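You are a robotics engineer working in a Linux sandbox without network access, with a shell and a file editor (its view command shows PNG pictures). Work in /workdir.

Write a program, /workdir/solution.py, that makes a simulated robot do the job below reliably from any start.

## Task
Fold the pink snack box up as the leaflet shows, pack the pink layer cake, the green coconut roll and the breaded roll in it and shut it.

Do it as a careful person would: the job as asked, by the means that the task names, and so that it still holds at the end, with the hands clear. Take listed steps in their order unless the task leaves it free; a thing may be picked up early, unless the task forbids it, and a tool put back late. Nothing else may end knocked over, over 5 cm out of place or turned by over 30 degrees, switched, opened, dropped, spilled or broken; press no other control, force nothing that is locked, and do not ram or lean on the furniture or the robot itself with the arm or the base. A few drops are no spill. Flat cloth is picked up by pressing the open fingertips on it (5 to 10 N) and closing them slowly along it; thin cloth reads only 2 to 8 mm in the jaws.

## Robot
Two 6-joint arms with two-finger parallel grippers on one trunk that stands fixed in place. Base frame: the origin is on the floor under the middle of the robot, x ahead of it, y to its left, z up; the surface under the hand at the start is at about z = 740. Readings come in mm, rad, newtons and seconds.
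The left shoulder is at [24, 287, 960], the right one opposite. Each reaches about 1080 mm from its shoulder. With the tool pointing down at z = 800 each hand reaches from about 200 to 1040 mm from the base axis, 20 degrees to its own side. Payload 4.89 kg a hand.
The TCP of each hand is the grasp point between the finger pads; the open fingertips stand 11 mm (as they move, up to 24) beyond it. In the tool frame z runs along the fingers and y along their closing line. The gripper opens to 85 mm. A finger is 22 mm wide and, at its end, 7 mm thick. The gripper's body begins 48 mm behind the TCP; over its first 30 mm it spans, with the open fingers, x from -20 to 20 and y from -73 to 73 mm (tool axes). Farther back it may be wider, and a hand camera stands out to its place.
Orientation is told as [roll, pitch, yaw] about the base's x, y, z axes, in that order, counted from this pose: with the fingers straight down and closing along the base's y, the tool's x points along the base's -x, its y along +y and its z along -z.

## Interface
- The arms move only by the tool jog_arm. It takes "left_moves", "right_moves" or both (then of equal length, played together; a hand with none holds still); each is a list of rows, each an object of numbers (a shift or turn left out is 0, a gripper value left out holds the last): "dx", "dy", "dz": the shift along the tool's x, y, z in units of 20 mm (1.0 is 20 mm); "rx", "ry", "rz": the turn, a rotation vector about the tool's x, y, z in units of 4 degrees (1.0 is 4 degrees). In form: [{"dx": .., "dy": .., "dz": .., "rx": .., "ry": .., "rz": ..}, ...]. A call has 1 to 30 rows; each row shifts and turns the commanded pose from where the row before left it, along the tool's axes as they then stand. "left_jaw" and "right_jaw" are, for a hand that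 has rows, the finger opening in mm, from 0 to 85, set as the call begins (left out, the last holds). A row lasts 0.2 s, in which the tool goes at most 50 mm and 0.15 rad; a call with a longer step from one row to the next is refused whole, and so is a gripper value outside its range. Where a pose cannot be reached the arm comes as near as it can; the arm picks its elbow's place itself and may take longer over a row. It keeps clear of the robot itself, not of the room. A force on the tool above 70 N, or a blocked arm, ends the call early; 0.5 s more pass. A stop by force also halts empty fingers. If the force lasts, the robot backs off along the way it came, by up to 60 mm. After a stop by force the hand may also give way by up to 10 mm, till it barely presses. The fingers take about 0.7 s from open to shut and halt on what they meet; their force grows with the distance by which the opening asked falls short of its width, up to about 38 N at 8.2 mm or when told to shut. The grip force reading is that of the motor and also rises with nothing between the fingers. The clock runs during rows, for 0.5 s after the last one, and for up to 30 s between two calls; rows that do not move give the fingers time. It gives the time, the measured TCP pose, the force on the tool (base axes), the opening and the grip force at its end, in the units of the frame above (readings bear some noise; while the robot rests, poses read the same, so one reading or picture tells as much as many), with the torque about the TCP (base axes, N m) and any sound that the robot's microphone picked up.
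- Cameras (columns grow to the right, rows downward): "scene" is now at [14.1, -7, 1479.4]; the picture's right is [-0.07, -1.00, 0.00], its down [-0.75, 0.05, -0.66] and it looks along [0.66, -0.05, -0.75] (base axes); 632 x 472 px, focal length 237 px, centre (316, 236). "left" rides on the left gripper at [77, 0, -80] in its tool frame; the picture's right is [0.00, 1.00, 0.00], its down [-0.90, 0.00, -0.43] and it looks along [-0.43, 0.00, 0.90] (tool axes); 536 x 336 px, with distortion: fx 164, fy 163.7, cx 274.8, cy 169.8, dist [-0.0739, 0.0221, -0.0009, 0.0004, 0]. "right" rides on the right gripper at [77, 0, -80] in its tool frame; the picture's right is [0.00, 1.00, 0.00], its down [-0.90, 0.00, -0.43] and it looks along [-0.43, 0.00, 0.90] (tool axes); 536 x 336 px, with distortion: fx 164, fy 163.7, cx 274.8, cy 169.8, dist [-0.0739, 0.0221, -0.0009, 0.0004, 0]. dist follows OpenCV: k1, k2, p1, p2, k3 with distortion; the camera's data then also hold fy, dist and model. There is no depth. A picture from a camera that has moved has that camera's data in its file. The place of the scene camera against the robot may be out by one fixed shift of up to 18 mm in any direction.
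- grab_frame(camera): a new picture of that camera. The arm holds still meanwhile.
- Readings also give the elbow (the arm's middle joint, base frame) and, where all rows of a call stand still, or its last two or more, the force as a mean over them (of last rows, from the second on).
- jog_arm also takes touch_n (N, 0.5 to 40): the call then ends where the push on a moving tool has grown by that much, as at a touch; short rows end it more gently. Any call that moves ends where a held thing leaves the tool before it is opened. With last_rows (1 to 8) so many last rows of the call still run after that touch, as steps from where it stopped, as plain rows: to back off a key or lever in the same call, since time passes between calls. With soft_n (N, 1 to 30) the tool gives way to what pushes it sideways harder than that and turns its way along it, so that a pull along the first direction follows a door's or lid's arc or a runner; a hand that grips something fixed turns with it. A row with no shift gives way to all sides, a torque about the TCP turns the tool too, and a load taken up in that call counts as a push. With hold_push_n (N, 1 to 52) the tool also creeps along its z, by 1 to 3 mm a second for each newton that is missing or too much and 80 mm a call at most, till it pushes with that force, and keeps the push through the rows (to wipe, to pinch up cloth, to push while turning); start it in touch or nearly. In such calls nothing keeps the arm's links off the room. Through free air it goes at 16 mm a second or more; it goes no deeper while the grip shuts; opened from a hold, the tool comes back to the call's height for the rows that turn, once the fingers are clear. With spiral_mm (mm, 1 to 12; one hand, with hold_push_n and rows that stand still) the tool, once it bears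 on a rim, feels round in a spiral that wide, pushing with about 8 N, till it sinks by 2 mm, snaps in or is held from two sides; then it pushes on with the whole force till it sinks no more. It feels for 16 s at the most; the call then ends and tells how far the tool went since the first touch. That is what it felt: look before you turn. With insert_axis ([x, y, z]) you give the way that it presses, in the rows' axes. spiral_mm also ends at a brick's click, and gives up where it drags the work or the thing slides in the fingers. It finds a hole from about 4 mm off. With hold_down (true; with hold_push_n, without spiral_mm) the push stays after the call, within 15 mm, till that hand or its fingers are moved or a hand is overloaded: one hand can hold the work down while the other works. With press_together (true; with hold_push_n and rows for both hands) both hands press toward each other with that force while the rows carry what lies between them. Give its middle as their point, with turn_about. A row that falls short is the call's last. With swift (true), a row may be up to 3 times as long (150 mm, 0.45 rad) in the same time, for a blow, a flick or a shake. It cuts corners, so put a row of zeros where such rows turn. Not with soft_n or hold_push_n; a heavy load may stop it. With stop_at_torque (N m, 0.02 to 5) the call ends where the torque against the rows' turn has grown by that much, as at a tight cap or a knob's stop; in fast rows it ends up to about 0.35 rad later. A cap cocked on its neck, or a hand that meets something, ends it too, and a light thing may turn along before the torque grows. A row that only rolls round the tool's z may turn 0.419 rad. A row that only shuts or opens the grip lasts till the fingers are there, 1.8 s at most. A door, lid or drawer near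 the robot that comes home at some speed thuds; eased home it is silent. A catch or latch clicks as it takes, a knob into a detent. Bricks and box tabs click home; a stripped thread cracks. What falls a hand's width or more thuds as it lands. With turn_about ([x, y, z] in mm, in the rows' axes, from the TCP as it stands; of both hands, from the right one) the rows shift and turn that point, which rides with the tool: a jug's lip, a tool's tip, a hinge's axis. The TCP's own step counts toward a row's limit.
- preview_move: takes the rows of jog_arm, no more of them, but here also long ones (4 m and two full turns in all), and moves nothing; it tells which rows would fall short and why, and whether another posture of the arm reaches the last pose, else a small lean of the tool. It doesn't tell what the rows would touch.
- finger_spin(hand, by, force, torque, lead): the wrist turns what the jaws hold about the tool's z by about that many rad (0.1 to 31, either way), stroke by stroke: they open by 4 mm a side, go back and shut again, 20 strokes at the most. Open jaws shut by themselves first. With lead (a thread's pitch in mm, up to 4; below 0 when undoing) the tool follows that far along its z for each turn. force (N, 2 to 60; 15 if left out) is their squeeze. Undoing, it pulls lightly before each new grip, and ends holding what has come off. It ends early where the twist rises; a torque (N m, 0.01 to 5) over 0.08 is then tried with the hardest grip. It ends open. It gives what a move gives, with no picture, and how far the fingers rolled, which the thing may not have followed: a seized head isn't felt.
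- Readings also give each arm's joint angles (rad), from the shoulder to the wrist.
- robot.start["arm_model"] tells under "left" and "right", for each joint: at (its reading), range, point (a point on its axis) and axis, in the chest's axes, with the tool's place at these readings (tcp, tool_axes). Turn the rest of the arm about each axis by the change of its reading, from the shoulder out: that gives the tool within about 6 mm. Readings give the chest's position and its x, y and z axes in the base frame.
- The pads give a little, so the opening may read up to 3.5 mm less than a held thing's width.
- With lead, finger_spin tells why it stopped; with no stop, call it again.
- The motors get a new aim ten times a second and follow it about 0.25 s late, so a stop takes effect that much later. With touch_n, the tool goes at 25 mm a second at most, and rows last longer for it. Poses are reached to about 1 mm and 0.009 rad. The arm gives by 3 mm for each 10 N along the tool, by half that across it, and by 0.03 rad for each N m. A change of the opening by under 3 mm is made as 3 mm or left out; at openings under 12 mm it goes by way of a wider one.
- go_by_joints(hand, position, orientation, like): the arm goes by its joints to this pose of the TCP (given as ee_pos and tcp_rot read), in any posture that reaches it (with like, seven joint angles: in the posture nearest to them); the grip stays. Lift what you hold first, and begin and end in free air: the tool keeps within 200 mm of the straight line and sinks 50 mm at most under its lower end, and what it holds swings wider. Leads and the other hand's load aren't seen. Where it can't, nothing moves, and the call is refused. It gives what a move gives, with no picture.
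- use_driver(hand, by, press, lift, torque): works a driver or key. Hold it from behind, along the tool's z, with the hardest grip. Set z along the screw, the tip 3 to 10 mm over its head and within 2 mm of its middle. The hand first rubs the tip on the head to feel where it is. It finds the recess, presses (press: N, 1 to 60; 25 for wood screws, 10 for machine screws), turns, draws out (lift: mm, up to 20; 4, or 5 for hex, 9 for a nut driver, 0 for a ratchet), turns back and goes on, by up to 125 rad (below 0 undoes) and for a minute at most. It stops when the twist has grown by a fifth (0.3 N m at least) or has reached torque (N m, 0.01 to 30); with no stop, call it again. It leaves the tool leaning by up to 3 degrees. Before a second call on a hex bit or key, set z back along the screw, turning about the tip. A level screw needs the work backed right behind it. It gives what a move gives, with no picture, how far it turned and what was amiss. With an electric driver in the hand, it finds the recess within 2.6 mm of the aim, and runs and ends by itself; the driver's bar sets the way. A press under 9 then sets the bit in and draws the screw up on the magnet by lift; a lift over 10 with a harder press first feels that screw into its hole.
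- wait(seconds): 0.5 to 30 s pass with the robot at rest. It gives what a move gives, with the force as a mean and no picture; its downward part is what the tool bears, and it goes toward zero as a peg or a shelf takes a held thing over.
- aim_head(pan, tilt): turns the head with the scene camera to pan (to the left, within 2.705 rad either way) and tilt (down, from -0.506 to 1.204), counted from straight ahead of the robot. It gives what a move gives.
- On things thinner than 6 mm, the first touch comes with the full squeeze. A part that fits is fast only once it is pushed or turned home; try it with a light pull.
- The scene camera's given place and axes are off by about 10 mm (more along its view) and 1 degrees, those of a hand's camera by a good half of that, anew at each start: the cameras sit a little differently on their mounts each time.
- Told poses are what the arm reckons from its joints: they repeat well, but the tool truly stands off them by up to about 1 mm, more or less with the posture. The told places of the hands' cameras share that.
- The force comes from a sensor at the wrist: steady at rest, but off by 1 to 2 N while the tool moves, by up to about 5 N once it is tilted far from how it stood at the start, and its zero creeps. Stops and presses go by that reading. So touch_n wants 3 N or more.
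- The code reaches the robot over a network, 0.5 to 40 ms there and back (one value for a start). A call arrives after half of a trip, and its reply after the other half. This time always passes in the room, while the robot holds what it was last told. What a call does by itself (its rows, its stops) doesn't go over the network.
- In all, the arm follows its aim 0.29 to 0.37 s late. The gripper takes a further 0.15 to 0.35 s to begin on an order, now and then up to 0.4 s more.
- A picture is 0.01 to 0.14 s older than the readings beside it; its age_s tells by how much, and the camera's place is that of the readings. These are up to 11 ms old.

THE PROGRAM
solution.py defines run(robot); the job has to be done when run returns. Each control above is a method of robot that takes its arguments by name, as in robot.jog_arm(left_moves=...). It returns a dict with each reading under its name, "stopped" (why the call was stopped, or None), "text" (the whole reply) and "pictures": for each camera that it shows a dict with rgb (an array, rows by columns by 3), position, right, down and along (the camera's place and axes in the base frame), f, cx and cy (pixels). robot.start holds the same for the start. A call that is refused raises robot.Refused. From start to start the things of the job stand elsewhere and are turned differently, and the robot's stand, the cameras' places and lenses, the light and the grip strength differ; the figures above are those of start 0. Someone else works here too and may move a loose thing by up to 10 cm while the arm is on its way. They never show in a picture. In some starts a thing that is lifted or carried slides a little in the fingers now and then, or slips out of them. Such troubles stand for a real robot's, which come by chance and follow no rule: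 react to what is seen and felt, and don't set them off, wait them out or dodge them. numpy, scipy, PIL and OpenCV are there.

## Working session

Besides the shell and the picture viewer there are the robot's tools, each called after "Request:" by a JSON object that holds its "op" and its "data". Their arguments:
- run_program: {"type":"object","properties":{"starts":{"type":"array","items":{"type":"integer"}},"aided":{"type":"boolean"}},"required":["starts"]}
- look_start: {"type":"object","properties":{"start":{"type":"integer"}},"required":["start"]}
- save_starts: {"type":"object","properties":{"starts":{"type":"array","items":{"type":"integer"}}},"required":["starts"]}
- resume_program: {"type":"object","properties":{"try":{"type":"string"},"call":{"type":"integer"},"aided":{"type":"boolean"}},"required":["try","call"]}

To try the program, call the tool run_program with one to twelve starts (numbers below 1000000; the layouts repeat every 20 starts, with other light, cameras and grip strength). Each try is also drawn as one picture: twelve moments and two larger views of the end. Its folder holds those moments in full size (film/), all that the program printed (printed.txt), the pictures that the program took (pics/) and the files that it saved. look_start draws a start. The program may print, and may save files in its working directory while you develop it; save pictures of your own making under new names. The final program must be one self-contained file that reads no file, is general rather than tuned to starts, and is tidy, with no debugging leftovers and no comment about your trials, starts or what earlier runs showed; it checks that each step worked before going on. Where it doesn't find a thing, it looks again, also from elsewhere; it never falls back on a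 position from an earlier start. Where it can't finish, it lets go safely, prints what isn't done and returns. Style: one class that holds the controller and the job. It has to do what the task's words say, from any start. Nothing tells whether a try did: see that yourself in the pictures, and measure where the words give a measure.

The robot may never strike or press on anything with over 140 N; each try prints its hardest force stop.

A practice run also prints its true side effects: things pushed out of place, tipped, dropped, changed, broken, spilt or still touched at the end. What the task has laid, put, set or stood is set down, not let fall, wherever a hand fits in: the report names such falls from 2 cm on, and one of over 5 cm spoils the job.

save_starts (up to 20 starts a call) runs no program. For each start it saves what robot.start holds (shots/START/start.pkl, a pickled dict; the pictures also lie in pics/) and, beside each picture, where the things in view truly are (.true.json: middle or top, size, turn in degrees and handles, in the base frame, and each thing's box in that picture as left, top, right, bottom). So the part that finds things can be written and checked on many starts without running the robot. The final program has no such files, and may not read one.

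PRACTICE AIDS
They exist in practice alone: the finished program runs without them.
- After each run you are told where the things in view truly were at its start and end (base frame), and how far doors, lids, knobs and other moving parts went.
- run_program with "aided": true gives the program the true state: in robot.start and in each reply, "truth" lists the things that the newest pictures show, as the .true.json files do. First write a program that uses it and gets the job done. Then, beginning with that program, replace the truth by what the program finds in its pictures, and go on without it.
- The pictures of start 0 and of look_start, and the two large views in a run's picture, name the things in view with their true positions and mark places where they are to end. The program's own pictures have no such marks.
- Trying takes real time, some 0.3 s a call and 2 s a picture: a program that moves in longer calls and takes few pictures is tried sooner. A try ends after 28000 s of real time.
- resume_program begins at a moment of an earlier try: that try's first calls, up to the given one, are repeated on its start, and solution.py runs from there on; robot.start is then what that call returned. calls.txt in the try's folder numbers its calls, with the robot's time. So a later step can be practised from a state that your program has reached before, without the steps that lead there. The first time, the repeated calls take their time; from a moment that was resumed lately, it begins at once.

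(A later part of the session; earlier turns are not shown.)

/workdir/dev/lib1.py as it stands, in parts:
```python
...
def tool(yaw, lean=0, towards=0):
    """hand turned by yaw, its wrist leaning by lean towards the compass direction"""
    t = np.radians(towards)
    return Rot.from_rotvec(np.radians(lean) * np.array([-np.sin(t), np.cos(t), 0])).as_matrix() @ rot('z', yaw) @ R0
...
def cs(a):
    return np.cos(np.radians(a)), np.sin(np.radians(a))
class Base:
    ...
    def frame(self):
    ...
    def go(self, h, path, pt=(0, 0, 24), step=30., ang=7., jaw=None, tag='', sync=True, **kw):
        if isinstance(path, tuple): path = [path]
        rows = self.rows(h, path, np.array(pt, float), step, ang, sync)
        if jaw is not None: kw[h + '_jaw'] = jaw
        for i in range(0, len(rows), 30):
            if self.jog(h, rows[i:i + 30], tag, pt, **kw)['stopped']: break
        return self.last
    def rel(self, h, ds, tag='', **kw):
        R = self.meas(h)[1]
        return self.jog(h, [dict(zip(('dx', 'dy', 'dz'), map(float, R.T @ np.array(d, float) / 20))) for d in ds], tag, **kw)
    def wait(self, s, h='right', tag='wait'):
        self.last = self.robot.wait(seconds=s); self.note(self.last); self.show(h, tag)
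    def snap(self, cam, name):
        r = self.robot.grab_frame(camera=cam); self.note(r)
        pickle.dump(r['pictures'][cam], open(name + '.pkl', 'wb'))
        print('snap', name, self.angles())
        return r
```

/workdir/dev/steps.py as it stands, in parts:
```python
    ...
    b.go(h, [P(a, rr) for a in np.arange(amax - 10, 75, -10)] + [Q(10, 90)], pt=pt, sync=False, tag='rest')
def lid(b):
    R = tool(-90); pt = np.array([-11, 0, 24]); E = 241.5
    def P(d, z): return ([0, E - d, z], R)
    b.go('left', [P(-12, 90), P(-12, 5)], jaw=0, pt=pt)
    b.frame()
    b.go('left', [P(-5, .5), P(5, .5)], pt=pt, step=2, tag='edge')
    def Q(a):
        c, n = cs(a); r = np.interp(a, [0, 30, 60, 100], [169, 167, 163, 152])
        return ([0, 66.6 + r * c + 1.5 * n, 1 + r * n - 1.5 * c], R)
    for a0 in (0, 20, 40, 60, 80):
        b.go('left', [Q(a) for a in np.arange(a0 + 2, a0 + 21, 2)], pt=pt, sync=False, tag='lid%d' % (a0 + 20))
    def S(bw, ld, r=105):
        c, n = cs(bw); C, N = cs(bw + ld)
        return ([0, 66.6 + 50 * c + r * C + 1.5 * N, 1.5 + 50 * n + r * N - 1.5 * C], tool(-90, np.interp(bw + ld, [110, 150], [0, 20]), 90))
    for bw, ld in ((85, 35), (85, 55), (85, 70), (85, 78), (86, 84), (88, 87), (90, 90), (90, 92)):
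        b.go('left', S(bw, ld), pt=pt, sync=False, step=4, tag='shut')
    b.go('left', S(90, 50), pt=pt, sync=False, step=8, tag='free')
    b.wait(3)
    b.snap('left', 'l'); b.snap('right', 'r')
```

```bash
cd /workdir && dev/pr 1 400 | sed 's/LS=[-0-9.]* RS=[-0-9.]* //; s/[LR]FE=[-0-9.]* //g; s/\(FW\|WT\|IW\)=[-0-9.]* //g'; dev/mont
```

```text
/workdir/runs/028_start19
349.5 max l [ 74.6 192.8 35.3] Fl [ 2.3 -0.2 1.8] Fr [-4.1 -3.6 21.1] w 0.0 LBE=100.8 RBE=99.8 LW=96.6 RW=102.9 FL=100.7 box [620, 63, 742.0] 1.0 0 
353.2 max l [ 50.6 192.6 14.1] Fl [ 1.4 3.5 10.1] Fr [-3.6 -3.9 20. ] w 0.0 LBE=100.8 RBE=99.8 LW=96.6 RW=158.9 FL=100.7 box [620, 63, 742.0] 1.0 0 
361.7 wait r [ -1.3 184.4 8.8] Fl [1.2 3.7 9.9] Fr [-3.8 -4.5 20.3] w 0.0 LBE=100.8 RBE=99.8 LW=96.6 RW=159.1 FL=100.7 box [620, 63, 742.0] 1.0 0 
367.9 rest l [ 0.3 300.4 130.3] Fl [-1. -0.2 -0.4] Fr [-3.5 -3. 20.9] w 0.0 LBE=100.8 RBE=99.8 LW=96.6 RW=94.7 FL=100.7 box [620, 63, 742.0] 1.0 0 
374.8 hold r [ -0. -63.3 53. ] Fl [-0.7 0.1 0.4] Fr [-4.2 -1.8 16.9] w 0.0 LBE=100.8 RBE=99.8 FL=100.7 box [620, 63, 742.0] 1.0 0 
378.9 edge l [ 1.1 239. 0.8] Fl [-0.7 7. 1.1] Fr [-1.7 -2.2 16.1] w 0.0 LW=96.6 RW=94.7 FL=100.8 box [620, 61, 741.0] 1.0 0 
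381.5 lid20 l [ 0.8 226.8 57.9] Fl [-0.2 6.9 1.4] Fr [-1.1 -3.2 16.4] w 0.0 LID=13.5 LW=96.6 RW=94.6 FL=101.1 box [621, 60, 741.0] 1.0 0 
384.1 lid40 l [ -0.5 194.8 106.5] Fl [-1.1 1.8 0. ] Fr [-1.3 -3.1 16.4] w 0.0 LID=30.8 LW=96.6 RW=94.6 FL=101.1 box [621, 60, 742.0] 1.0 0 
386.8 lid60 l [ -0.1 149.7 141.5] Fl [-0.6 1.4 0.7] Fr [-1. -3.3 16.2] w 0.0 LID=38.8 LW=96.5 RW=94.6 FL=101.1 box [621, 60, 742.0] 1.0 0 
389.4 lid80 l [ -0.5 95.2 156.2] Fl [-0.4 1.2 0.7] Fr [-1.2 -3. 16.3] w 0.0 LID=52.1 LW=96.5 RW=94.6 FL=101.1 box [621, 60, 742.0] 1.0 0 
392.0 lid100 l [ -0.9 41.8 150.6] Fl [-0.7 0.3 0.3] Fr [-1. -3.1 16.6] w 0.0 BW=10.9 LBE=100.7 RBE=99.8 FL=100.6 box [621, 60, 741.0] 1.0 0 
393.8 shut l [ -0.8 19.3 143. ] Fl [-0.6 0.2 0.8] Fr [-1. -3.1 16.5] w 0.0 BW=10.9 LBE=100.7 RBE=99.8 LID=20.4 box [621, 60, 741.0] 1.0 0 
396.4 shut l [ -0.8 -9.1 119.8] Fl [-0.3 -0.1 1.3] Fr [-0.9 -2.7 15.8] w 0.0 BW=10.9 LBE=100.7 RBE=99.8 LID=20.4 box [621, 60, 741.0] 1.0 0 
398.5 shut l [ -0.3 -23.9 97.5] Fl [-0.7 -0.4 1.3] Fr [-1.1 -2.8 16.8] w 0.0 BW=10.9 LBE=100.7 RBE=99.8 LID=20.4 box [621, 60, 741.0] 1.0 0 
399.9 shut l [ -0.6 -29.1 83.7] Fl [-1. 0.2 1.3] Fr [-1.1 -3.1 16.8] w 0.0 BW=10.9 LBE=100.7 RBE=99.8 LID=20.4 box [621, 60, 741.0] 1.0 0 
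401.3 shut l [ -0.4 -33.6 71.9] Fl [-0.8 0. 1.5] Fr [-0.9 -2.9 16.5] w 0.0 BW=10.9 LBE=100.7 RBE=99.8 LID=20.4 box [621, 60, 741.0] 1.0 0 
402.5 shut l [ -0.6 -35.9 62.4] Fl [-0.8 0.1 1.1] Fr [-0.7 -2.8 16.7] w 0.0 BW=10.9 LBE=100.7 RBE=99.8 LID=20.4 box [621, 60, 741.0] 1.0 0 
403.8 shut l [ -0.4 -38.5 53.4] Fl [-1.2 0.1 0.6] Fr [-0.8 -3.3 16.7] w 0.0 BW=10.9 LBE=100.7 RBE=99.8 LID=20.4 box [621, 60, 741.0] 1.0 0 
404.6 shut l [ -0.7 -38.3 49.8] Fl [-0.6 -0.6 1.3] Fr [-0.9 -2.9 16.7] w 0.0 BW=10.9 LBE=100.7 RBE=99.8 LID=20.4 box [621, 60, 741.0] 1.0 0 
407.2 free l [ -0.7 -13.5 120.2] Fl [-0.7 -0.4 0.4] Fr [-0.6 -2.9 16. ] w 0.0 BW=10.9 LBE=100.7 RBE=99.8 LID=20.4 box [621, 60, 741.0] 1.0 0 
410.7 wait r [ 1.3 -54.3 57.8] Fl [-1.4 -0.3 0.3] Fr [-0.7 -2.8 16.6] w 0.0 BW=10.9 LBE=100.7 RBE=99.8 LID=20.4 box [621, 60, 741.0] 1.0 0 
snap l BW=10.9 LBE=100.7 RBE=99.8 LID=20.4 LW=96.5 RW=94.6 box [621, 60, 741.0] 1.0 0
snap r BW=10.9 LBE=100.7 RBE=99.8 LID=20.4 LW=96.5 RW=94.6 box [621, 60, 741.0] 1.0 0
```

View /workdir/v/a.png

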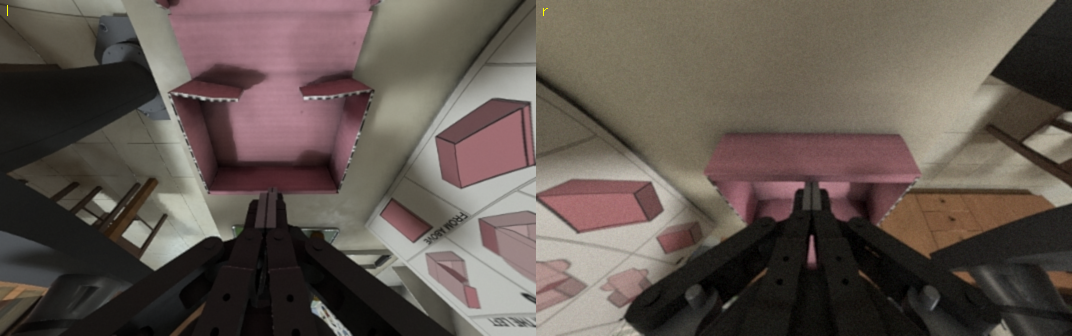

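```bash
cd /workdir && grep 386.8 runs/028_start19/calls.txt; cat dev/lib1.py dev/steps.py > solution.py; cat >> solution.py <<'EOF'
def run(robot):
    b = Base(robot)
    R = tool(-90); pt = np.array([-11, 0, 24])
    for y, z in ((120, 142), (90, 142), (60, 140)):
        b.go('left', ([0, y, z], tool(-90, 10, 90)), pt=pt, step=5, tag='push')
    def S(bw, ld, r=100):
        c, n = cs(bw); C, N = cs(bw + ld)
        return ([0, 66.6 + 50 * c + r * C + 1.5 * N, 1.5 + 50 * n + r * N - 1.5 * C], tool(-90, np.interp(bw + ld, [110, 150], [10, 20]), 90))
    for bw, ld in ((85, 35), (85, 55), (85, 70), (85, 78), (86, 84), (88, 87), (90, 90), (90, 92)):
        b.go('left', S(bw, ld), pt=pt, sync=False, step=4, tag='shut')
        if ld in (70, 84): b.snap('right', 'r%d' % ld)
    b.go('left', S(90, 50), pt=pt, sync=False, step=8, tag='free')
    b.wait(3)
    b.snap('left', 'l'); b.snap('right', 'r')
EOF
```

```text
127 386.8 s jog_arm
```

Request:
{"op": "resume_program", "data": {"try": "028_start19", "call": 127, "aided": true}}

```text
start 19: the program ran to its end; ended at 412 s after 17 calls; force stops 0; side effects: kue box roll is still touched; picture: runs/029_start19/film.png
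truly, at the start (base frame, mm): pink snack box middle [595.0, 20.0, 741.0], turned 2.0 degrees; pink layer cake middle [575.0, -220.0, 754.0], turned -97.0 degrees; pink snack box inside top [595.0, 21.0, 743.0], turned 2.0 degrees; green coconut roll middle [650.0, -224.0, 755.0], turned -93.0 degrees; breaded roll middle [725.0, -228.0, 755.0], turned -89.0 degrees; pink snack box back wall middle [591.0, 111.0, 741.0], turned to -0.0 degrees (shut 90.0, open 0.0); pink snack box left back ear middle [480.0, 106.0, 741.0], turned to 0.0 degrees (shut 90.0, open 0.0); pink snack box lid middle [588.0, 198.0, 741.0], turned to -0.0 degrees (shut 90.0, open 0.0); steel cake dish middle [650.0, -224.0, 744.0], turned -93.0 degrees; pink snack box left lid wing middle [487.0, 196.0, 741.0], turned to 0.0 degrees (shut 90.0, open 0.0); pink snack box left side middle [483.0, 15.0, 741.0], turned to -0.0 degrees (shut 90.0, open 0.0); square bamboo tray middle [638.0, -480.0, 751.0], turned -90.0 degrees; pink snack box right back ear middle [703.0, 115.0, 741.0], turned to 0.0 degrees (shut 90.0, open 0.0); pink snack box lid flap middle [584.0, 280.0, 741.0], turned to 0.0 degrees (shut 90.0, open 0.0); pink snack box right lid wing middle [688.0, 205.0, 741.0], turned to 0.0 degrees (shut 90.0, open 0.0); pink snack box inner wall middle [601.0, -128.0, 741.0], turned to -0.0 degrees (shut 90.0, open 0.0)
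truly, at the end (base frame, mm): pink snack box middle [621.0, 60.0, 741.0], turned 1.0 degrees; pink layer cake middle [575.0, -220.0, 754.0], turned -97.0 degrees; pink snack box inside top [621.0, 62.0, 743.0], turned 1.0 degrees; green coconut roll middle [650.0, -224.0, 755.0], turned -93.0 degrees; breaded roll middle [725.0, -228.0, 755.0], turned -89.0 degrees; pink snack box wall top middle [622.0, -3.0, 792.0], turned to 81.7 degrees (shut 90.0, open 0.0); pink snack box inner wall middle [622.0, 1.0, 768.0], turned to 97.4 degrees (shut 90.0, open 0.0); pink snack box front wall middle [622.0, -6.0, 767.0], turned to 90.5 degrees (shut 90.0, open 0.0); pink snack box left side middle [534.0, 59.0, 767.0], turned to 88.9 degrees (shut 90.0, open 0.0); pink snack box right side middle [708.0, 62.0, 767.0], turned to 88.9 degrees (shut 90.0, open 0.0); pink snack box left back ear middle [560.0, 117.0, 767.0], turned to 100.7 degrees (shut 90.0, open 0.0); pink snack box right back ear middle [679.0, 119.0, 767.0], turned to 99.8 degrees (shut 90.0, open 0.0); pink snack box back wall middle [619.0, 152.0, 745.0], turned to 7.7 degrees (shut 90.0, open 0.0); pink snack box lid middle [618.0, 218.0, 794.0], turned to 40.1 degrees (shut 90.0, open 0.0); pink snack box left lid wing middle [538.0, 204.0, 808.0], turned to 96.5 degrees (shut 90.0, open 0.0); pink snack box right lid wing middle [699.0, 207.0, 809.0], turned to 94.6 degrees (shut 90.0, open 0.0)
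truly, parts that move: pink snack box back wall turns from 90 (shut) to 0 (open) degrees: -0 at the start, -0 to 30.7 on the way, 7.7 at the end; pink snack box left back ear turns from 90 (shut) to 0 (open) degrees: 0 at the start, 0 to 100.8 on the way, 100.7 at the end; pink snack box lid turns from 90 (shut) to 0 (open) degrees: -0 at the start, -0 to 86 on the way, 40.1 at the end; pink snack box left lid wing turns from 90 (shut) to 0 (open) degrees: 0 at the start, 0 to 96.6 on the way, 96.5 at the end; pink snack box left side turns from 90 (shut) to 0 (open) degrees: -0 at the start, -0 to 88.9 on the way, 88.9 at the end; pink snack box right back ear turns from 90 (shut) to 0 (open) degrees: 0 at the start, 0 to 99.8 on the way, 99.8 at the end; pink snack box lid flap turns from 90 (shut) to 0 (open) degrees: 0 at the start, 0 to 101.1 on the way, 100.8 at the end; pink snack box right lid wing turns from 90 (shut) to 0 (open) degrees: 0 at the start, 0 to 159.1 on the way, 94.6 at the end
```

```bash
cd /workdir && dev/pr 1 400 | sed 's/LS=[-0-9.]* RS=[-0-9.]* //; s/[LR]FE=[-0-9.]* //g; s/\(FW\|WT\|IW\)=[-0-9.]* //g'; dev/mont
```

```text
/workdir/runs/029_start19
388.8 push l [ 0. 120.2 142.8] Fl [-2.1 1.6 2.3] Fr [-0.7 -3.3 16.6] w 0.0 BW=22.4 LBE=100.7 RBE=99.8 LID=64.3 LW=96.5 RW=94.6 FL=101.0 box [621, 60, 741.0] 1.0 0 
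390.8 push l [ 0.5 90. 141. ] Fl [-1.1 0.6 0.8] Fr [-1.1 -3.2 16.2] w 0.0 BW=22.0 LBE=100.7 RBE=99.8 LID=78.7 LW=96.5 RW=94.6 FL=101.0 box [621, 60, 741.0] 1.0 0 
393.0 push l [ -0.6 59.2 140.1] Fl [-0.9 1. 1.5] Fr [-1. -3. 16.5] w 0.0 BW=20.6 LBE=100.7 RBE=99.8 LID=86.0 LW=96.5 RW=94.6 FL=101.0 box [621, 60, 741.0] 1.0 0 
395.6 shut l [ -0.3 21.4 138.7] Fl [-0.8 -0.2 0.9] Fr [-1.2 -3.1 16.4] w 0.0 BW=7.7 LBE=100.7 RBE=99.8 LID=40.2 LW=96.5 RW=94.6 FL=100.8 box [621, 60, 741.0] 1.0 0 
398.0 shut l [ -0.7 -5.8 117.1] Fl [-0.6 -0.1 1. ] Fr [-1.3 -2.8 16.9] w 0.0 BW=7.7 LBE=100.7 RBE=99.8 LID=40.2 LW=96.5 RW=94.6 FL=100.8 box [621, 60, 741.0] 1.0 0 
400.0 shut l [ -0.3 -20.6 94.9] Fl [-1.1 0.6 0.9] Fr [-1.2 -2.9 16.4] w 0.0 BW=7.7 LBE=100.7 RBE=99.8 LID=40.1 LW=96.5 RW=94.6 FL=100.8 box [621, 60, 741.0] 1.0 0 
snap r70 BW=7.7 LBE=100.7 RBE=99.8 LID=40.1 LW=96.5 RW=94.6 FL=100.8 box [621, 60, 741.0] 1.0 0
401.5 shut l [ -0.5 -25.4 81.7] Fl [-1. -0.2 1.5] Fr [-1.2 -2.8 16.4] w 0.0 BW=7.7 LBE=100.7 RBE=99.8 LID=40.1 LW=96.5 RW=94.6 FL=100.8 box [621, 60, 741.0] 1.0 0 
402.9 shut l [ -0.4 -29.6 70.3] Fl [-0.9 0.2 1.1] Fr [-1. -3.3 16.8] w 0.0 BW=7.7 LBE=100.7 RBE=99.8 LID=40.1 LW=96.5 RW=94.6 FL=100.8 box [621, 60, 741.0] 1.0 0 
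snap r84 BW=7.7 LBE=100.7 RBE=99.8 LID=40.1 LW=96.5 RW=94.6 FL=100.8 box [621, 60, 741.0] 1.0 0
404.2 shut l [ 0.1 -32.1 61.7] Fl [-1.4 0.2 1.3] Fr [-1. -2.9 16.5] w 0.0 BW=7.7 LBE=100.7 RBE=99.8 LID=40.1 LW=96.5 RW=94.6 FL=100.8 box [621, 60, 741.0] 1.0 0 
405.4 shut l [ -0.5 -34.9 53.2] Fl [-1.1 -0.5 1.1] Fr [-1. -2.9 16.7] w 0.0 BW=7.7 LBE=100.7 RBE=99.8 LID=40.1 LW=96.5 RW=94.6 FL=100.8 box [621, 60, 741.0] 1.0 0 
406.2 shut l [ -0. -35. 49.4] Fl [-0.7 -0.3 0.7] Fr [-0.9 -2.8 16.3] w 0.0 BW=7.7 LBE=100.7 RBE=99.8 LID=40.1 LW=96.5 RW=94.6 FL=100.8 box [621, 60, 741.0] 1.0 0 
408.6 free l [ -0.5 -10.3 117.1] Fl [-0.9 -0.8 0.5] Fr [-0.8 -2.8 16.2] w 0.0 BW=7.7 LBE=100.7 RBE=99.8 LID=40.1 LW=96.5 RW=94.6 FL=100.8 box [621, 60, 741.0] 1.0 0 
412.2 wait r [ -0.3 -51.3 57.8] Fl [-1. -0.8 0.5] Fr [-0.6 -2.7 16.4] w 0.0 BW=7.7 LBE=100.7 RBE=99.8 LID=40.1 LW=96.5 RW=94.6 FL=100.8 box [621, 60, 741.0] 1.0 0 
snap l BW=7.7 LBE=100.7 RBE=99.8 LID=40.1 LW=96.5 RW=94.6 FL=100.8 box [621, 60, 741.0] 1.0 0
snap r BW=7.7 LBE=100.7 RBE=99.8 LID=40.1 LW=96.5 RW=94.6 FL=100.8 box [621, 60, 741.0] 1.0 0
```

View /workdir/v/a.png

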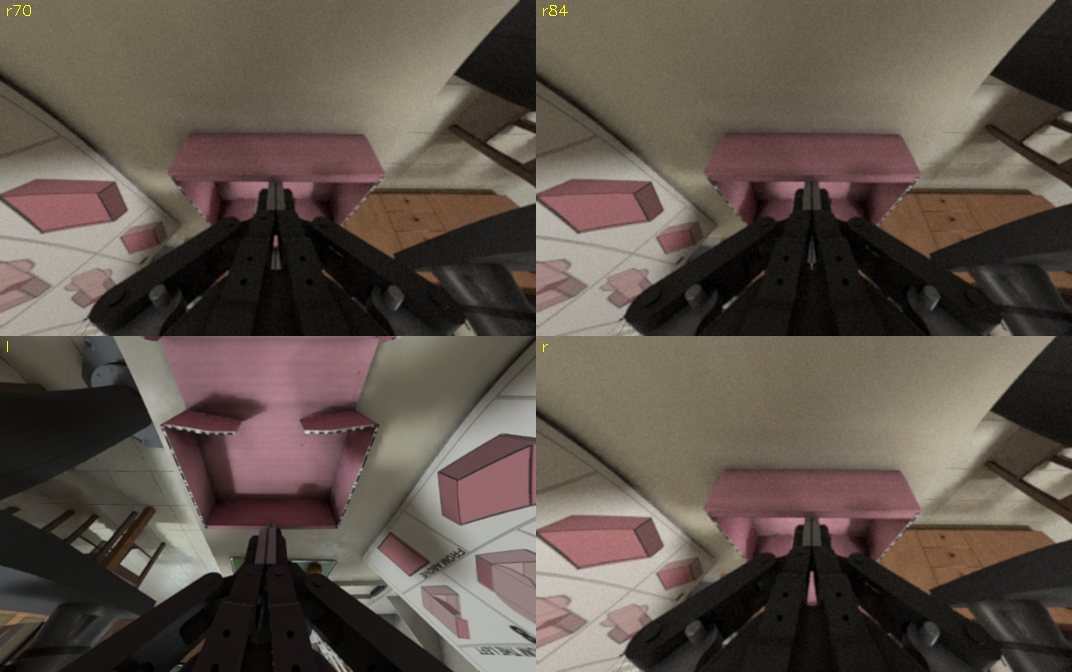

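```bash
cd /workdir && grep 374.8 runs/028_start19/calls.txt; python3 - <<'EOF'
s=open('dev/steps.py').read()
i=s.index("def lid(b)")
s=s[:i]+'''def lid(b):
    R = tool(-90); pt = np.array([-11, 0, 24]); E = 241.5
    def P(d, z): return ([0, E - d, z], R)
    b.go('left', [P(-12, 90), P(-12, 5)], jaw=0, pt=pt)
    b.frame()
    b.go('left', [P(-5, .5), P(5, .5)], pt=pt, step=2, tag='edge')
    def Q(a, r, dz=0):
        c, n = cs(a)
        return ([0, 66.6 + r * c + 1.5 * n, 1 + r * n - 1.5 * c - dz], R)
    b.go('left', [Q(a, 169 - a / 20) for a in np.arange(2, 61, 2)], pt=pt, sync=False, tag='60')
    b.wait(3, tag='')
    b.go('left', [Q(a, 166 + (60 - a) / 2) for a in np.arange(55, 14, -5)], pt=pt, sync=False, tag='back')
    b.snap('scene', 's')
    b.go('left', [Q(15, 188, 22), Q(22, 170, 22)], pt=pt, step=4, tag='again')
    for a0 in (22, 50):
        b.go('left', [Q(a, 170 - (a - 22) / 12, 22) for a in np.arange(a0 + 4, a0 + 29, 4)], pt=pt, sync=False, tag='up')
    def S(bw, ld, r=102):
        c, n = cs(bw); C, N = cs(bw + ld)
        return ([0, 66.6 + 50 * c + r * C + 1.5 * N, 1.5 + 50 * n + r * N - 1.5 * C], tool(-90, np.interp(bw + ld, [90, 150], [0, 20]), 90))
    for bw, ld in ((65, 42), (78, 42), (88, 42), (86, 55), (85, 70), (85, 78), (86, 84), (88, 87), (90, 90), (90, 92)):
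        b.go('left', S(bw, ld), pt=pt, sync=False, step=4, tag='shut')
    b.go('left', S(90, 50), pt=pt, sync=False, step=8, tag='free')
    b.wait(3)
    b.snap('left', 'l')
'''
open('dev/steps.py','w').write(s)
EOF
cat dev/lib1.py dev/steps.py > solution.py; cat >> solution.py <<'EOF'
def run(robot):
    b = Base(robot)
    lid(b)
EOF
```

```text
122 374.8 s jog_arm
```

Request:
{"op": "resume_program", "data": {"try": "028_start19", "call": 122, "aided": true}}

```text
start 19: the program ran to its end; ended at 425 s after 22 calls; force stops 1, the hardest at 70 N; side effects: kue box roll is still touched; kue box lid is still touched; picture: runs/030_start19/film.png
truly, at the start (base frame, mm): pink snack box middle [595.0, 20.0, 741.0], turned 2.0 degrees; pink layer cake middle [575.0, -220.0, 754.0], turned -97.0 degrees; pink snack box inside top [595.0, 21.0, 743.0], turned 2.0 degrees; green coconut roll middle [650.0, -224.0, 755.0], turned -93.0 degrees; breaded roll middle [725.0, -228.0, 755.0], turned -89.0 degrees; pink snack box back wall middle [591.0, 111.0, 741.0], turned to -0.0 degrees (shut 90.0, open 0.0); pink snack box left back ear middle [480.0, 106.0, 741.0], turned to 0.0 degrees (shut 90.0, open 0.0); pink snack box lid middle [588.0, 198.0, 741.0], turned to -0.0 degrees (shut 90.0, open 0.0); steel cake dish middle [650.0, -224.0, 744.0], turned -93.0 degrees; pink snack box left lid wing middle [487.0, 196.0, 741.0], turned to 0.0 degrees (shut 90.0, open 0.0); pink snack box left side middle [483.0, 15.0, 741.0], turned to -0.0 degrees (shut 90.0, open 0.0); square bamboo tray middle [638.0, -480.0, 751.0], turned -90.0 degrees; pink snack box right back ear middle [703.0, 115.0, 741.0], turned to 0.0 degrees (shut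 90.0, open 0.0); pink snack box lid flap middle [584.0, 280.0, 741.0], turned to 0.0 degrees (shut 90.0, open 0.0); pink snack box right lid wing middle [688.0, 205.0, 741.0], turned to 0.0 degrees (shut 90.0, open 0.0); pink snack box inner wall middle [601.0, -128.0, 741.0], turned to -0.0 degrees (shut 90.0, open 0.0)
truly, at the end (base frame, mm): pink snack box middle [622.0, 65.0, 741.0], turned 1.0 degrees; pink layer cake middle [575.0, -220.0, 754.0], turned -97.0 degrees; green coconut roll middle [650.0, -224.0, 755.0], turned -93.0 degrees; breaded roll middle [725.0, -228.0, 755.0], turned -89.0 degrees; pink snack box wall top middle [624.0, 2.0, 792.0], turned to 86.4 degrees (shut 90.0, open 0.0); pink snack box lid flap middle [623.0, 31.0, 846.0], turned to 100.9 degrees (shut 90.0, open 0.0); pink snack box front wall middle [624.0, -1.0, 767.0], turned to 89.4 degrees (shut 90.0, open 0.0); pink snack box lid middle [622.0, 89.0, 828.0], turned to 61.3 degrees (shut 90.0, open 0.0); pink snack box left lid wing middle [542.0, 74.0, 815.0], turned to 96.5 degrees (shut 90.0, open 0.0); pink snack box right lid wing middle [703.0, 77.0, 815.0], turned to 94.6 degrees (shut 90.0, open 0.0); pink snack box left side middle [536.0, 64.0, 767.0], turned to 89.1 degrees (shut 90.0, open 0.0); pink snack box right side middle [709.0, 67.0, 767.0], turned to 89.1 degrees (shut 90.0, open 0.0); pink snack box back wall middle [621.0, 135.0, 766.0], turned to 82.3 degrees (shut 90.0, open 0.0); pink snack box left back ear middle [562.0, 128.0, 767.0], turned to 89.3 degrees (shut 90.0, open 0.0); pink snack box right back ear middle [680.0, 130.0, 767.0], turned to 89.3 degrees (shut 90.0, open 0.0); steel cake dish middle [650.0, -224.0, 744.0], turned -93.0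 degrees
truly, parts that move: pink snack box back wall turns from 90 (shut) to 0 (open) degrees: -0 at the start, -0 to 90.9 on the way, 82.3 at the end; pink snack box left back ear turns from 90 (shut) to 0 (open) degrees: 0 at the start, 0 to 100.8 on the way, 89.3 at the end; pink snack box lid turns from 90 (shut) to 0 (open) degrees: -0 at the start, -0 to 83.9 on the way, 61.3 at the end; pink snack box left lid wing turns from 90 (shut) to 0 (open) degrees: 0 at the start, 0 to 96.6 on the way, 96.5 at the end; pink snack box left side turns from 90 (shut) to 0 (open) degrees: -0 at the start, -0 to 89.1 on the way, 89.1 at the end; pink snack box right back ear turns from 90 (shut) to 0 (open) degrees: 0 at the start, 0 to 99.8 on the way, 89.3 at the end; pink snack box lid flap turns from 90 (shut) to 0 (open) degrees: 0 at the start, 0 to 133.2 on the way, 100.9 at the end; pink snack box right lid wing turns from 90 (shut) to 0 (open) degrees: 0 at the start, 0 to 159.1 on the way, 94.6 at the end
```

```bash
cd /workdir && dev/pr 1 400 | sed 's/LS=[-0-9.]* RS=[-0-9.]* //; s/[LR]FE=[-0-9.]* //g; s/\(FW\|WT\|IW\)=[-0-9.]* //g'; dev/mont
```

```text
/workdir/runs/030_start19
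379.1 edge l [ 1.4 239.6 0.7] Fl [-1. 7.2 0.1] Fr [-1.9 -2.2 16.2] w 0.0 LBE=100.7 RBE=99.8 LW=96.6 RW=94.7 FL=100.7 box [621, 61, 741.0] 1.0 0 
385.7 60 l [ 0.3 149.9 144.7] Fl [-1.3 1.7 0.5] Fr [-1.2 -3.7 16. ] w 0.0 BW=36.9 LBE=100.7 RBE=99.8 LID=30.9 LW=96.6 RW=94.6 FL=100.9 box [621, 60, 741.0] 1.0 0 
391.6 back l [ 0.5 248.7 48.8] Fl [-0.7 0. 0.5] Fr [-1. -3.7 16.7] w 0.0 BW=10.8 LBE=100.7 RBE=99.8 LID=9.4 LW=96.5 RW=94.6 FL=100.7 box [621, 60, 741.0] 1.0 0 
snap s BW=10.8 LBE=100.7 RBE=99.8 LID=9.4 LW=96.5 RW=94.6 FL=100.7 box [621, 60, 741.0] 1.0 0
395.1 again l [ -0.2 226.7 43. ] Fl [-1.6 6.1 2.5] Fr [-0.3 -3.1 15.2] w 0.0 BW=8.2 LBE=100.7 RBE=99.8 LID=15.0 LW=96.5 RW=94.6 FL=100.7 box [621, 60, 741.0] 1.0 0 
397.1 up l [ -0.6 174.8 106.5] Fl [-0.7 1.1 -0.5] Fr [-1.1 -3. 16.2] w 0.0 BW=31.8 LBE=100.7 RBE=99.8 LID=25.0 LW=96.5 RW=94.6 FL=100.7 box [621, 60, 741.0] 1.0 0 
399.1 up l [ -1.6 101.5 140.1] Fl [-1.1 1.5 -0.3] Fr [-0.8 -3.2 16. ] w 0.0 BW=55.4 LBE=100.7 RBE=99.8 LID=31.0 LW=96.5 RW=94.6 FL=100.7 box [621, 60, 742.0] 1.0 0 
402.0 shut l [ -1.4 58.9 144.3] Fl [-0.8 0.9 0.2] Fr [-0.8 -3.1 16.1] w 0.0 BW=73.6 LBE=100.7 RBE=99.8 LID=28.6 LW=96.5 RW=94.6 FL=100.7 box [621, 60, 742.0] 1.0 0 
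404.4 shut l [ -1.2 26.7 138.5] Fl [-0.7 0.9 1. ] Fr [-1. -3.4 16.4] w 0.0 BW=87.6 LBE=100.7 RBE=99.8 LID=27.2 LW=96.5 RW=94.6 FL=100.7 box [621, 60, 741.0] 1.0 0 
407.3 shut l [ -1.4 3.2 129.7] Fl [-0.7 1.1 1.4] Fr [-0.8 -3.2 16.2] w 0.0 BW=90.8 LBE=100.7 RBE=99.8 LID=37.1 LW=96.5 RW=94.6 FL=100.7 box [621, 60, 741.0] 1.0 0 
408.9 shut l [ -1.5 -8.8 115.4] Fl [-1.5 1.2 2.1] Fr [-0.6 -3.3 16.2] w 0.0 BW=90.8 LBE=100.7 RBE=99.8 LID=48.1 LW=96.5 RW=94.6 FL=100.7 box [621, 60, 741.0] 1.0 0 
410.9 shut l [ -1.3 -21.4 94.5] Fl [-0.5 0.2 3. ] Fr [-0.8 -3.4 16.7] w 0.0 BW=90.8 LBE=100.7 RBE=99.8 LID=62.6 LW=96.5 RW=94.6 FL=120.9 box [621, 60, 741.0] 1.0 0 
412.3 shut l [ -1.5 -26.7 81.9] Fl [-1.7 2.2 4.3] Fr [-0.8 -3.1 16.1] w 0.0 BW=90.9 LBE=100.7 RBE=99.8 LID=71.3 LW=96.5 RW=94.6 FL=130.9 box [621, 60, 741.0] 1.0 0 
413.8 shut l [ -1.5 -27.5 79.1] Fl [-7.3 11.2 25.1] Fr [ 0.4 -6.5 15.1] w 0.0 BW=90.8 LBE=100.7 RBE=99.8 LID=72.9 LW=96.5 RW=94.6 FL=132.5 box [621, 60, 741.0] 1.0 0 
415.0 shut l [ -1.4 -27.7 78.4] Fl [-13.5 19.7 43.5] Fr [ 1.7 -7. 13.3] w 0.0 BW=90.9 LBE=100.7 RBE=99.8 LID=73.2 LW=96.5 RW=94.6 FL=132.9 box [621, 60, 741.0] 1.0 0 
TEXT ['stops so far: 1, the hardest at 70 N']
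416.4 shut l [ -0.1 -28.1 78.4] Fl [-1.9 0.7 6.3] Fr [-1.3 -4. 4.1] w 0.0 BW=90.5 LBE=100.7 RBE=99.8 LID=74.0 LW=96.5 RW=94.6 FL=131.1 box [622, 59, 741.0] 1.0 0 stopped in row 3 (left hand): the force on the tool passed its limit a 
TEXT ['stops so far: 1, the hardest at 70 N']
418.6 shut l [ 0.3 -28.4 68.2] Fl [-12.5 22.6 51.2] Fr [ 0.1 -22.5 -0.3] w 0.0 BW=88.4 LBE=99.4 RBE=99.5 LID=83.9 LW=96.5 RW=94.6 FL=133.2 box [622, 59, 741.0] 1.0 0 
TEXT ['stops so far: 1, the hardest at 70 N']
421.4 free l [ 0. -11.2 116.6] Fl [-0.7 -0.2 0.5] Fr [ 0.3 -1.3 0.5] w 0.0 BW=82.3 LBE=89.3 RBE=89.3 LID=61.3 LW=96.5 RW=94.6 FL=100.9 box [622, 65, 741.0] 1.0 0 
424.9 wait r [ 2.6 -56.4 56. ] Fl [-1.1 -0.2 0.9] Fr [ 0.6 -1.5 0.6] w 0.0 BW=82.3 LBE=89.3 RBE=89.3 LID=61.3 LW=96.5 RW=94.6 FL=100.9 box [622, 65, 741.0] 1.0 0 
snap l BW=82.3 LBE=89.3 LID=61.3 LW=96.5 RW=94.6 FL=100.9 box [622, 65, 741.0] 1.0 0
```

```bash
cd /workdir && grep 391.6 runs/030_start19/calls.txt; python3 - <<'EOF'
s=open('dev/steps.py').read()
s=s.replace("return ([0, 66.6 + 50 * c + r * C + 1.5 * N, 1.5 + 50 * n + r * N - 1.5 * C], tool(-90, np.interp(bw + ld, [90, 150], [0, 20]), 90))","return ([0, 66.6 + 50 * c + r * C + 1.5 * N, 1.5 + 50 * n + r * N - 1.5 * C], tool(-90, np.interp(bw + ld, [90, 150], [0, 35]), 90))").replace(", tag='up')\n    def S", ")\n    def S").replace("(90, 90), (90, 92))","(90, 90), (90, 92), (90, 95))")
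open('dev/steps.py','w').write(s)
EOF
cat dev/lib1.py dev/steps.py > solution.py; cat >> solution.py <<'EOF'
def run(robot):
    b = Base(robot)
    b.rel('right', [[0,0,10],[0,0,10]])
    L = tool(90, 20, -90); pt = [-4, 0, 24]
    b.go('right', ([30, -68, 62], L), pt=pt)
    b.go('right', ([30, -68, 46], L), pt=pt, step=2, tag='hold')
    lid(b)
    b.rel('right', [[0,0,10],[0,0,10],[0,-20,30],[0,-20,30]])
    b.wait(10); b.snap('right', 'r')
EOF
```

```text
127 391.6 s jog_arm
```

Request:
{"op": "resume_program", "data": {"try": "028_start19", "call": 122, "aided": true}}

```text
start 19: the program ran to its end; ended at 440 s after 29 calls; force stops 0; side effects: kue box lid is still touched; picture: runs/031_start19/film.png
truly, at the start (base frame, mm): pink snack box middle [595.0, 20.0, 741.0], turned 2.0 degrees; pink layer cake middle [575.0, -220.0, 754.0], turned -97.0 degrees; pink snack box inside top [595.0, 21.0, 743.0], turned 2.0 degrees; green coconut roll middle [650.0, -224.0, 755.0], turned -93.0 degrees; breaded roll middle [725.0, -228.0, 755.0], turned -89.0 degrees; pink snack box back wall middle [591.0, 111.0, 741.0], turned to -0.0 degrees (shut 90.0, open 0.0); pink snack box left back ear middle [480.0, 106.0, 741.0], turned to 0.0 degrees (shut 90.0, open 0.0); pink snack box lid middle [588.0, 198.0, 741.0], turned to -0.0 degrees (shut 90.0, open 0.0); steel cake dish middle [650.0, -224.0, 744.0], turned -93.0 degrees; pink snack box left lid wing middle [487.0, 196.0, 741.0], turned to 0.0 degrees (shut 90.0, open 0.0); pink snack box left side middle [483.0, 15.0, 741.0], turned to -0.0 degrees (shut 90.0, open 0.0); square bamboo tray middle [638.0, -480.0, 751.0], turned -90.0 degrees; pink snack box right back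 ear middle [703.0, 115.0, 741.0], turned to 0.0 degrees (shut 90.0, open 0.0); pink snack box lid flap middle [584.0, 280.0, 741.0], turned to 0.0 degrees (shut 90.0, open 0.0); pink snack box right lid wing middle [688.0, 205.0, 741.0], turned to 0.0 degrees (shut 90.0, open 0.0); pink snack box inner wall middle [601.0, -128.0, 741.0], turned to -0.0 degrees (shut 90.0, open 0.0)
truly, at the end (base frame, mm): pink snack box middle [620.0, 59.0, 742.0], turned 1.0 degrees; pink layer cake middle [575.0, -220.0, 754.0], turned -97.0 degrees; pink snack box inside top [620.0, 61.0, 743.0], turned 1.0 degrees; green coconut roll middle [650.0, -224.0, 755.0], turned -93.0 degrees; breaded roll middle [725.0, -228.0, 755.0], turned -89.0 degrees; pink snack box lid middle [620.0, 85.0, 829.0], turned to 60.2 degrees (shut 90.0, open 0.0); pink snack box lid flap middle [620.0, 26.0, 849.0], turned to 98.4 degrees (shut 90.0, open 0.0); pink snack box left lid wing middle [540.0, 70.0, 816.0], turned to 96.2 degrees (shut 90.0, open 0.0); pink snack box right lid wing middle [700.0, 72.0, 816.0], turned to 94.3 degrees (shut 90.0, open 0.0); pink snack box wall top middle [621.0, -4.0, 792.0], turned to 81.1 degrees (shut 90.0, open 0.0); pink snack box back wall middle [619.0, 130.0, 766.0], turned to 81.7 degrees (shut 90.0, open 0.0); pink snack box inner wall middle [621.0, 0.0, 768.0], turned to 98.0 degrees (shut 90.0, open 0.0); pink snack box left back ear middle [561.0, 121.0, 766.0], turned to 91.5 degrees (shut 90.0, open 0.0); pink snack box right back ear middle [677.0, 123.0, 766.0], turned to 91.9 degrees (shut 90.0, open 0.0); pink snack box front wall middle [621.0, -7.0, 767.0], turned to 89.5 degrees (shut 90.0, open 0.0); pink snack box left side middle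 [534.0, 58.0, 767.0], turned to 90.3 degrees (shut 90.0, open 0.0)
truly, parts that move: pink snack box back wall turns from 90 (shut) to 0 (open) degrees: -0 at the start, -0.1 to 90.9 on the way, 81.7 at the end; pink snack box left back ear turns from 90 (shut) to 0 (open) degrees: 0 at the start, 0 to 101.1 on the way, 91.5 at the end; pink snack box lid turns from 90 (shut) to 0 (open) degrees: -0 at the start, -0 to 92.7 on the way, 60.2 at the end; pink snack box left lid wing turns from 90 (shut) to 0 (open) degrees: 0 at the start, 0 to 96.6 on the way, 96.2 at the end; pink snack box left side turns from 90 (shut) to 0 (open) degrees: -0 at the start, -0 to 90.3 on the way, 90.3 at the end; pink snack box right back ear turns from 90 (shut) to 0 (open) degrees: 0 at the start, 0 to 99.8 on the way, 91.9 at the end; pink snack box lid flap turns from 90 (shut) to 0 (open) degrees: 0 at the start, 0 to 101.4 on the way, 98.4 at the end; pink snack box right lid wing turns from 90 (shut) to 0 (open) degrees: 0 at the start, 0 to 94.7 on the way, 94.3 at the end
```

```bash
cd /workdir && dev/pr 1 400 | sed 's/LS=[-0-9.]* RS=[-0-9.]* //; s/[LR]FE=[-0-9.]* //g; s/\(FW\|WT\|IW\)=[-0-9.]* //g' | tail -16; dev/mont l r
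```

```text
406.2 shut l [ -1.1 58.2 143.9] Fl [-1.2 1.3 0.2] Fr [ 0. -4. 12.7] w 0.0 BW=74.0 RBE=99.8 LID=28.7 LW=96.5 RW=94.6 FL=100.7 box [620, 60, 741.0] 1.0 0 
408.7 shut l [ -0.8 26.7 138. ] Fl [-0.6 0.4 1.2] Fr [ 0.2 -3.4 12.4] w 0.0 BW=87.7 RS=88.8 LBE=100.7 RBE=99.8 LID=27.6 LW=96.5 RW=94.6 FL=100.7 box [620, 60, 741.0] 1.0 0 
410.7 shut l [ -1.4 3.1 129.2] Fl [-0.4 0.8 1.6] Fr [-0.3 -3.3 12.6] w 0.0 BW=90.9 RS=88.8 LBE=100.7 RBE=99.8 LID=37.7 LW=96.5 RW=94.6 FL=100.7 box [620, 60, 742.0] 1.0 0 
412.3 shut l [ -1. -8.7 115.7] Fl [-0.6 0.7 2.5] Fr [-0.2 -3.6 13. ] w 0.0 BW=90.8 RS=88.8 LBE=100.7 RBE=99.8 LID=48.1 LW=96.5 RW=94.6 FL=100.7 box [620, 60, 741.0] 1.0 0 
414.4 shut l [ -1.7 -21.4 94.7] Fl [-0.7 0.7 2.8] Fr [-0. -3.4 13. ] w 0.0 BW=90.8 RS=88.8 LBE=100.7 RBE=99.8 LID=65.2 LW=96.5 RW=94.6 FL=100.7 box [620, 60, 741.0] 1.0 0 
415.8 shut l [ -1.5 -26.2 81.8] Fl [-0.9 0.5 2.8] Fr [ 0.2 -3.4 12.7] w 0.0 BW=90.8 RS=88.8 LBE=100.7 RBE=99.8 LID=75.9 LW=96.5 RW=94.6 FL=100.7 box [620, 60, 741.0] 1.0 0 
417.2 shut l [ -1.5 -30.6 69.5] Fl [-0.7 0.7 2.8] Fr [ 0.1 -3.1 12.7] w 0.0 BW=90.8 LS=88.8 LBE=100.7 RBE=99.8 LID=85.7 LW=96.5 RW=94.6 FL=100.5 box [620, 60, 741.0] 1.0 0 
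418.4 shut l [ -0.6 -33. 62.5] Fl [-2.7 1.8 6.7] Fr [ 0. -4.2 12.7] w 0.0 BW=90.8 LBE=100.8 LID=90.7 LW=96.5 RW=94.6 FL=100.5 box [620, 60, 741.0] 1.0 0 
419.6 shut l [ -0.4 -33.3 59.5] Fl [-4.6 5.8 20. ] Fr [ 1.2 -3.5 11.8] w 0.0 BW=90.9 LBE=101.0 LID=92.7 LW=96.5 RW=94.6 FL=100.7 box [620, 60, 741.0] 1.0 0 
420.5 shut l [ -0.3 -33.3 59.5] Fl [-6.6 5.9 28.8] Fr [ 1.6 -3.6 11.5] w 0.0 BW=90.9 LBE=101.0 LID=92.7 LW=96.5 RW=94.6 FL=100.9 box [620, 60, 741.0] 1.0 0 
421.5 shut l [ -0.4 -33.3 59.3] Fl [-9.5 6.3 40.7] Fr [ 2.6 -3.5 11.1] w 0.0 BW=90.9 LBE=101.1 LID=92.7 LW=96.5 RW=94.6 FL=101.4 box [620, 60, 741.0] 1.0 0 
424.1 free l [ -1. -11.8 116.8] Fl [-0.8 0.1 1.4] Fr [ 0.3 -3.2 12.3] w 0.0 BW=81.8 RS=90.2 LBE=91.5 RBE=91.9 LID=60.3 LW=96.3 RW=94.4 FL=98.5 box [620, 60, 741.0] 1.0 0 
427.7 wait r [ 30.5 -72.2 51. ] Fl [-0.8 0.4 1.5] Fr [ 0.3 -3.1 12.5] w 0.0 BW=81.9 RS=90.2 LBE=91.5 RBE=91.9 LID=60.4 LW=96.3 RW=94.3 FL=98.5 box [620, 60, 741.0] 1.0 0 
snap l BW=81.9 RS=90.2 LBE=91.5 RBE=91.9 LID=60.4 LW=96.3 RW=94.3 FL=98.5 box [620, 60, 741.0] 1.0 0
439.6 wait r [ 29.1 -111.8 124.2] Fl [-1.3 -0.5 1.7] Fr [ 0.1 -0.5 -0.7] w 0.0 BW=81.7 LS=90.3 LBE=91.5 RBE=91.9 LID=60.2 LW=96.2 RW=94.3 FL=98.4 box [620, 59, 742.0] 1.0 0 
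snap r BW=81.7 LS=90.3 LBE=91.5 RBE=91.9 LID=60.2 LW=96.2 RW=94.3 FL=98.4 box [620, 59, 742.0] 1.0 0
```

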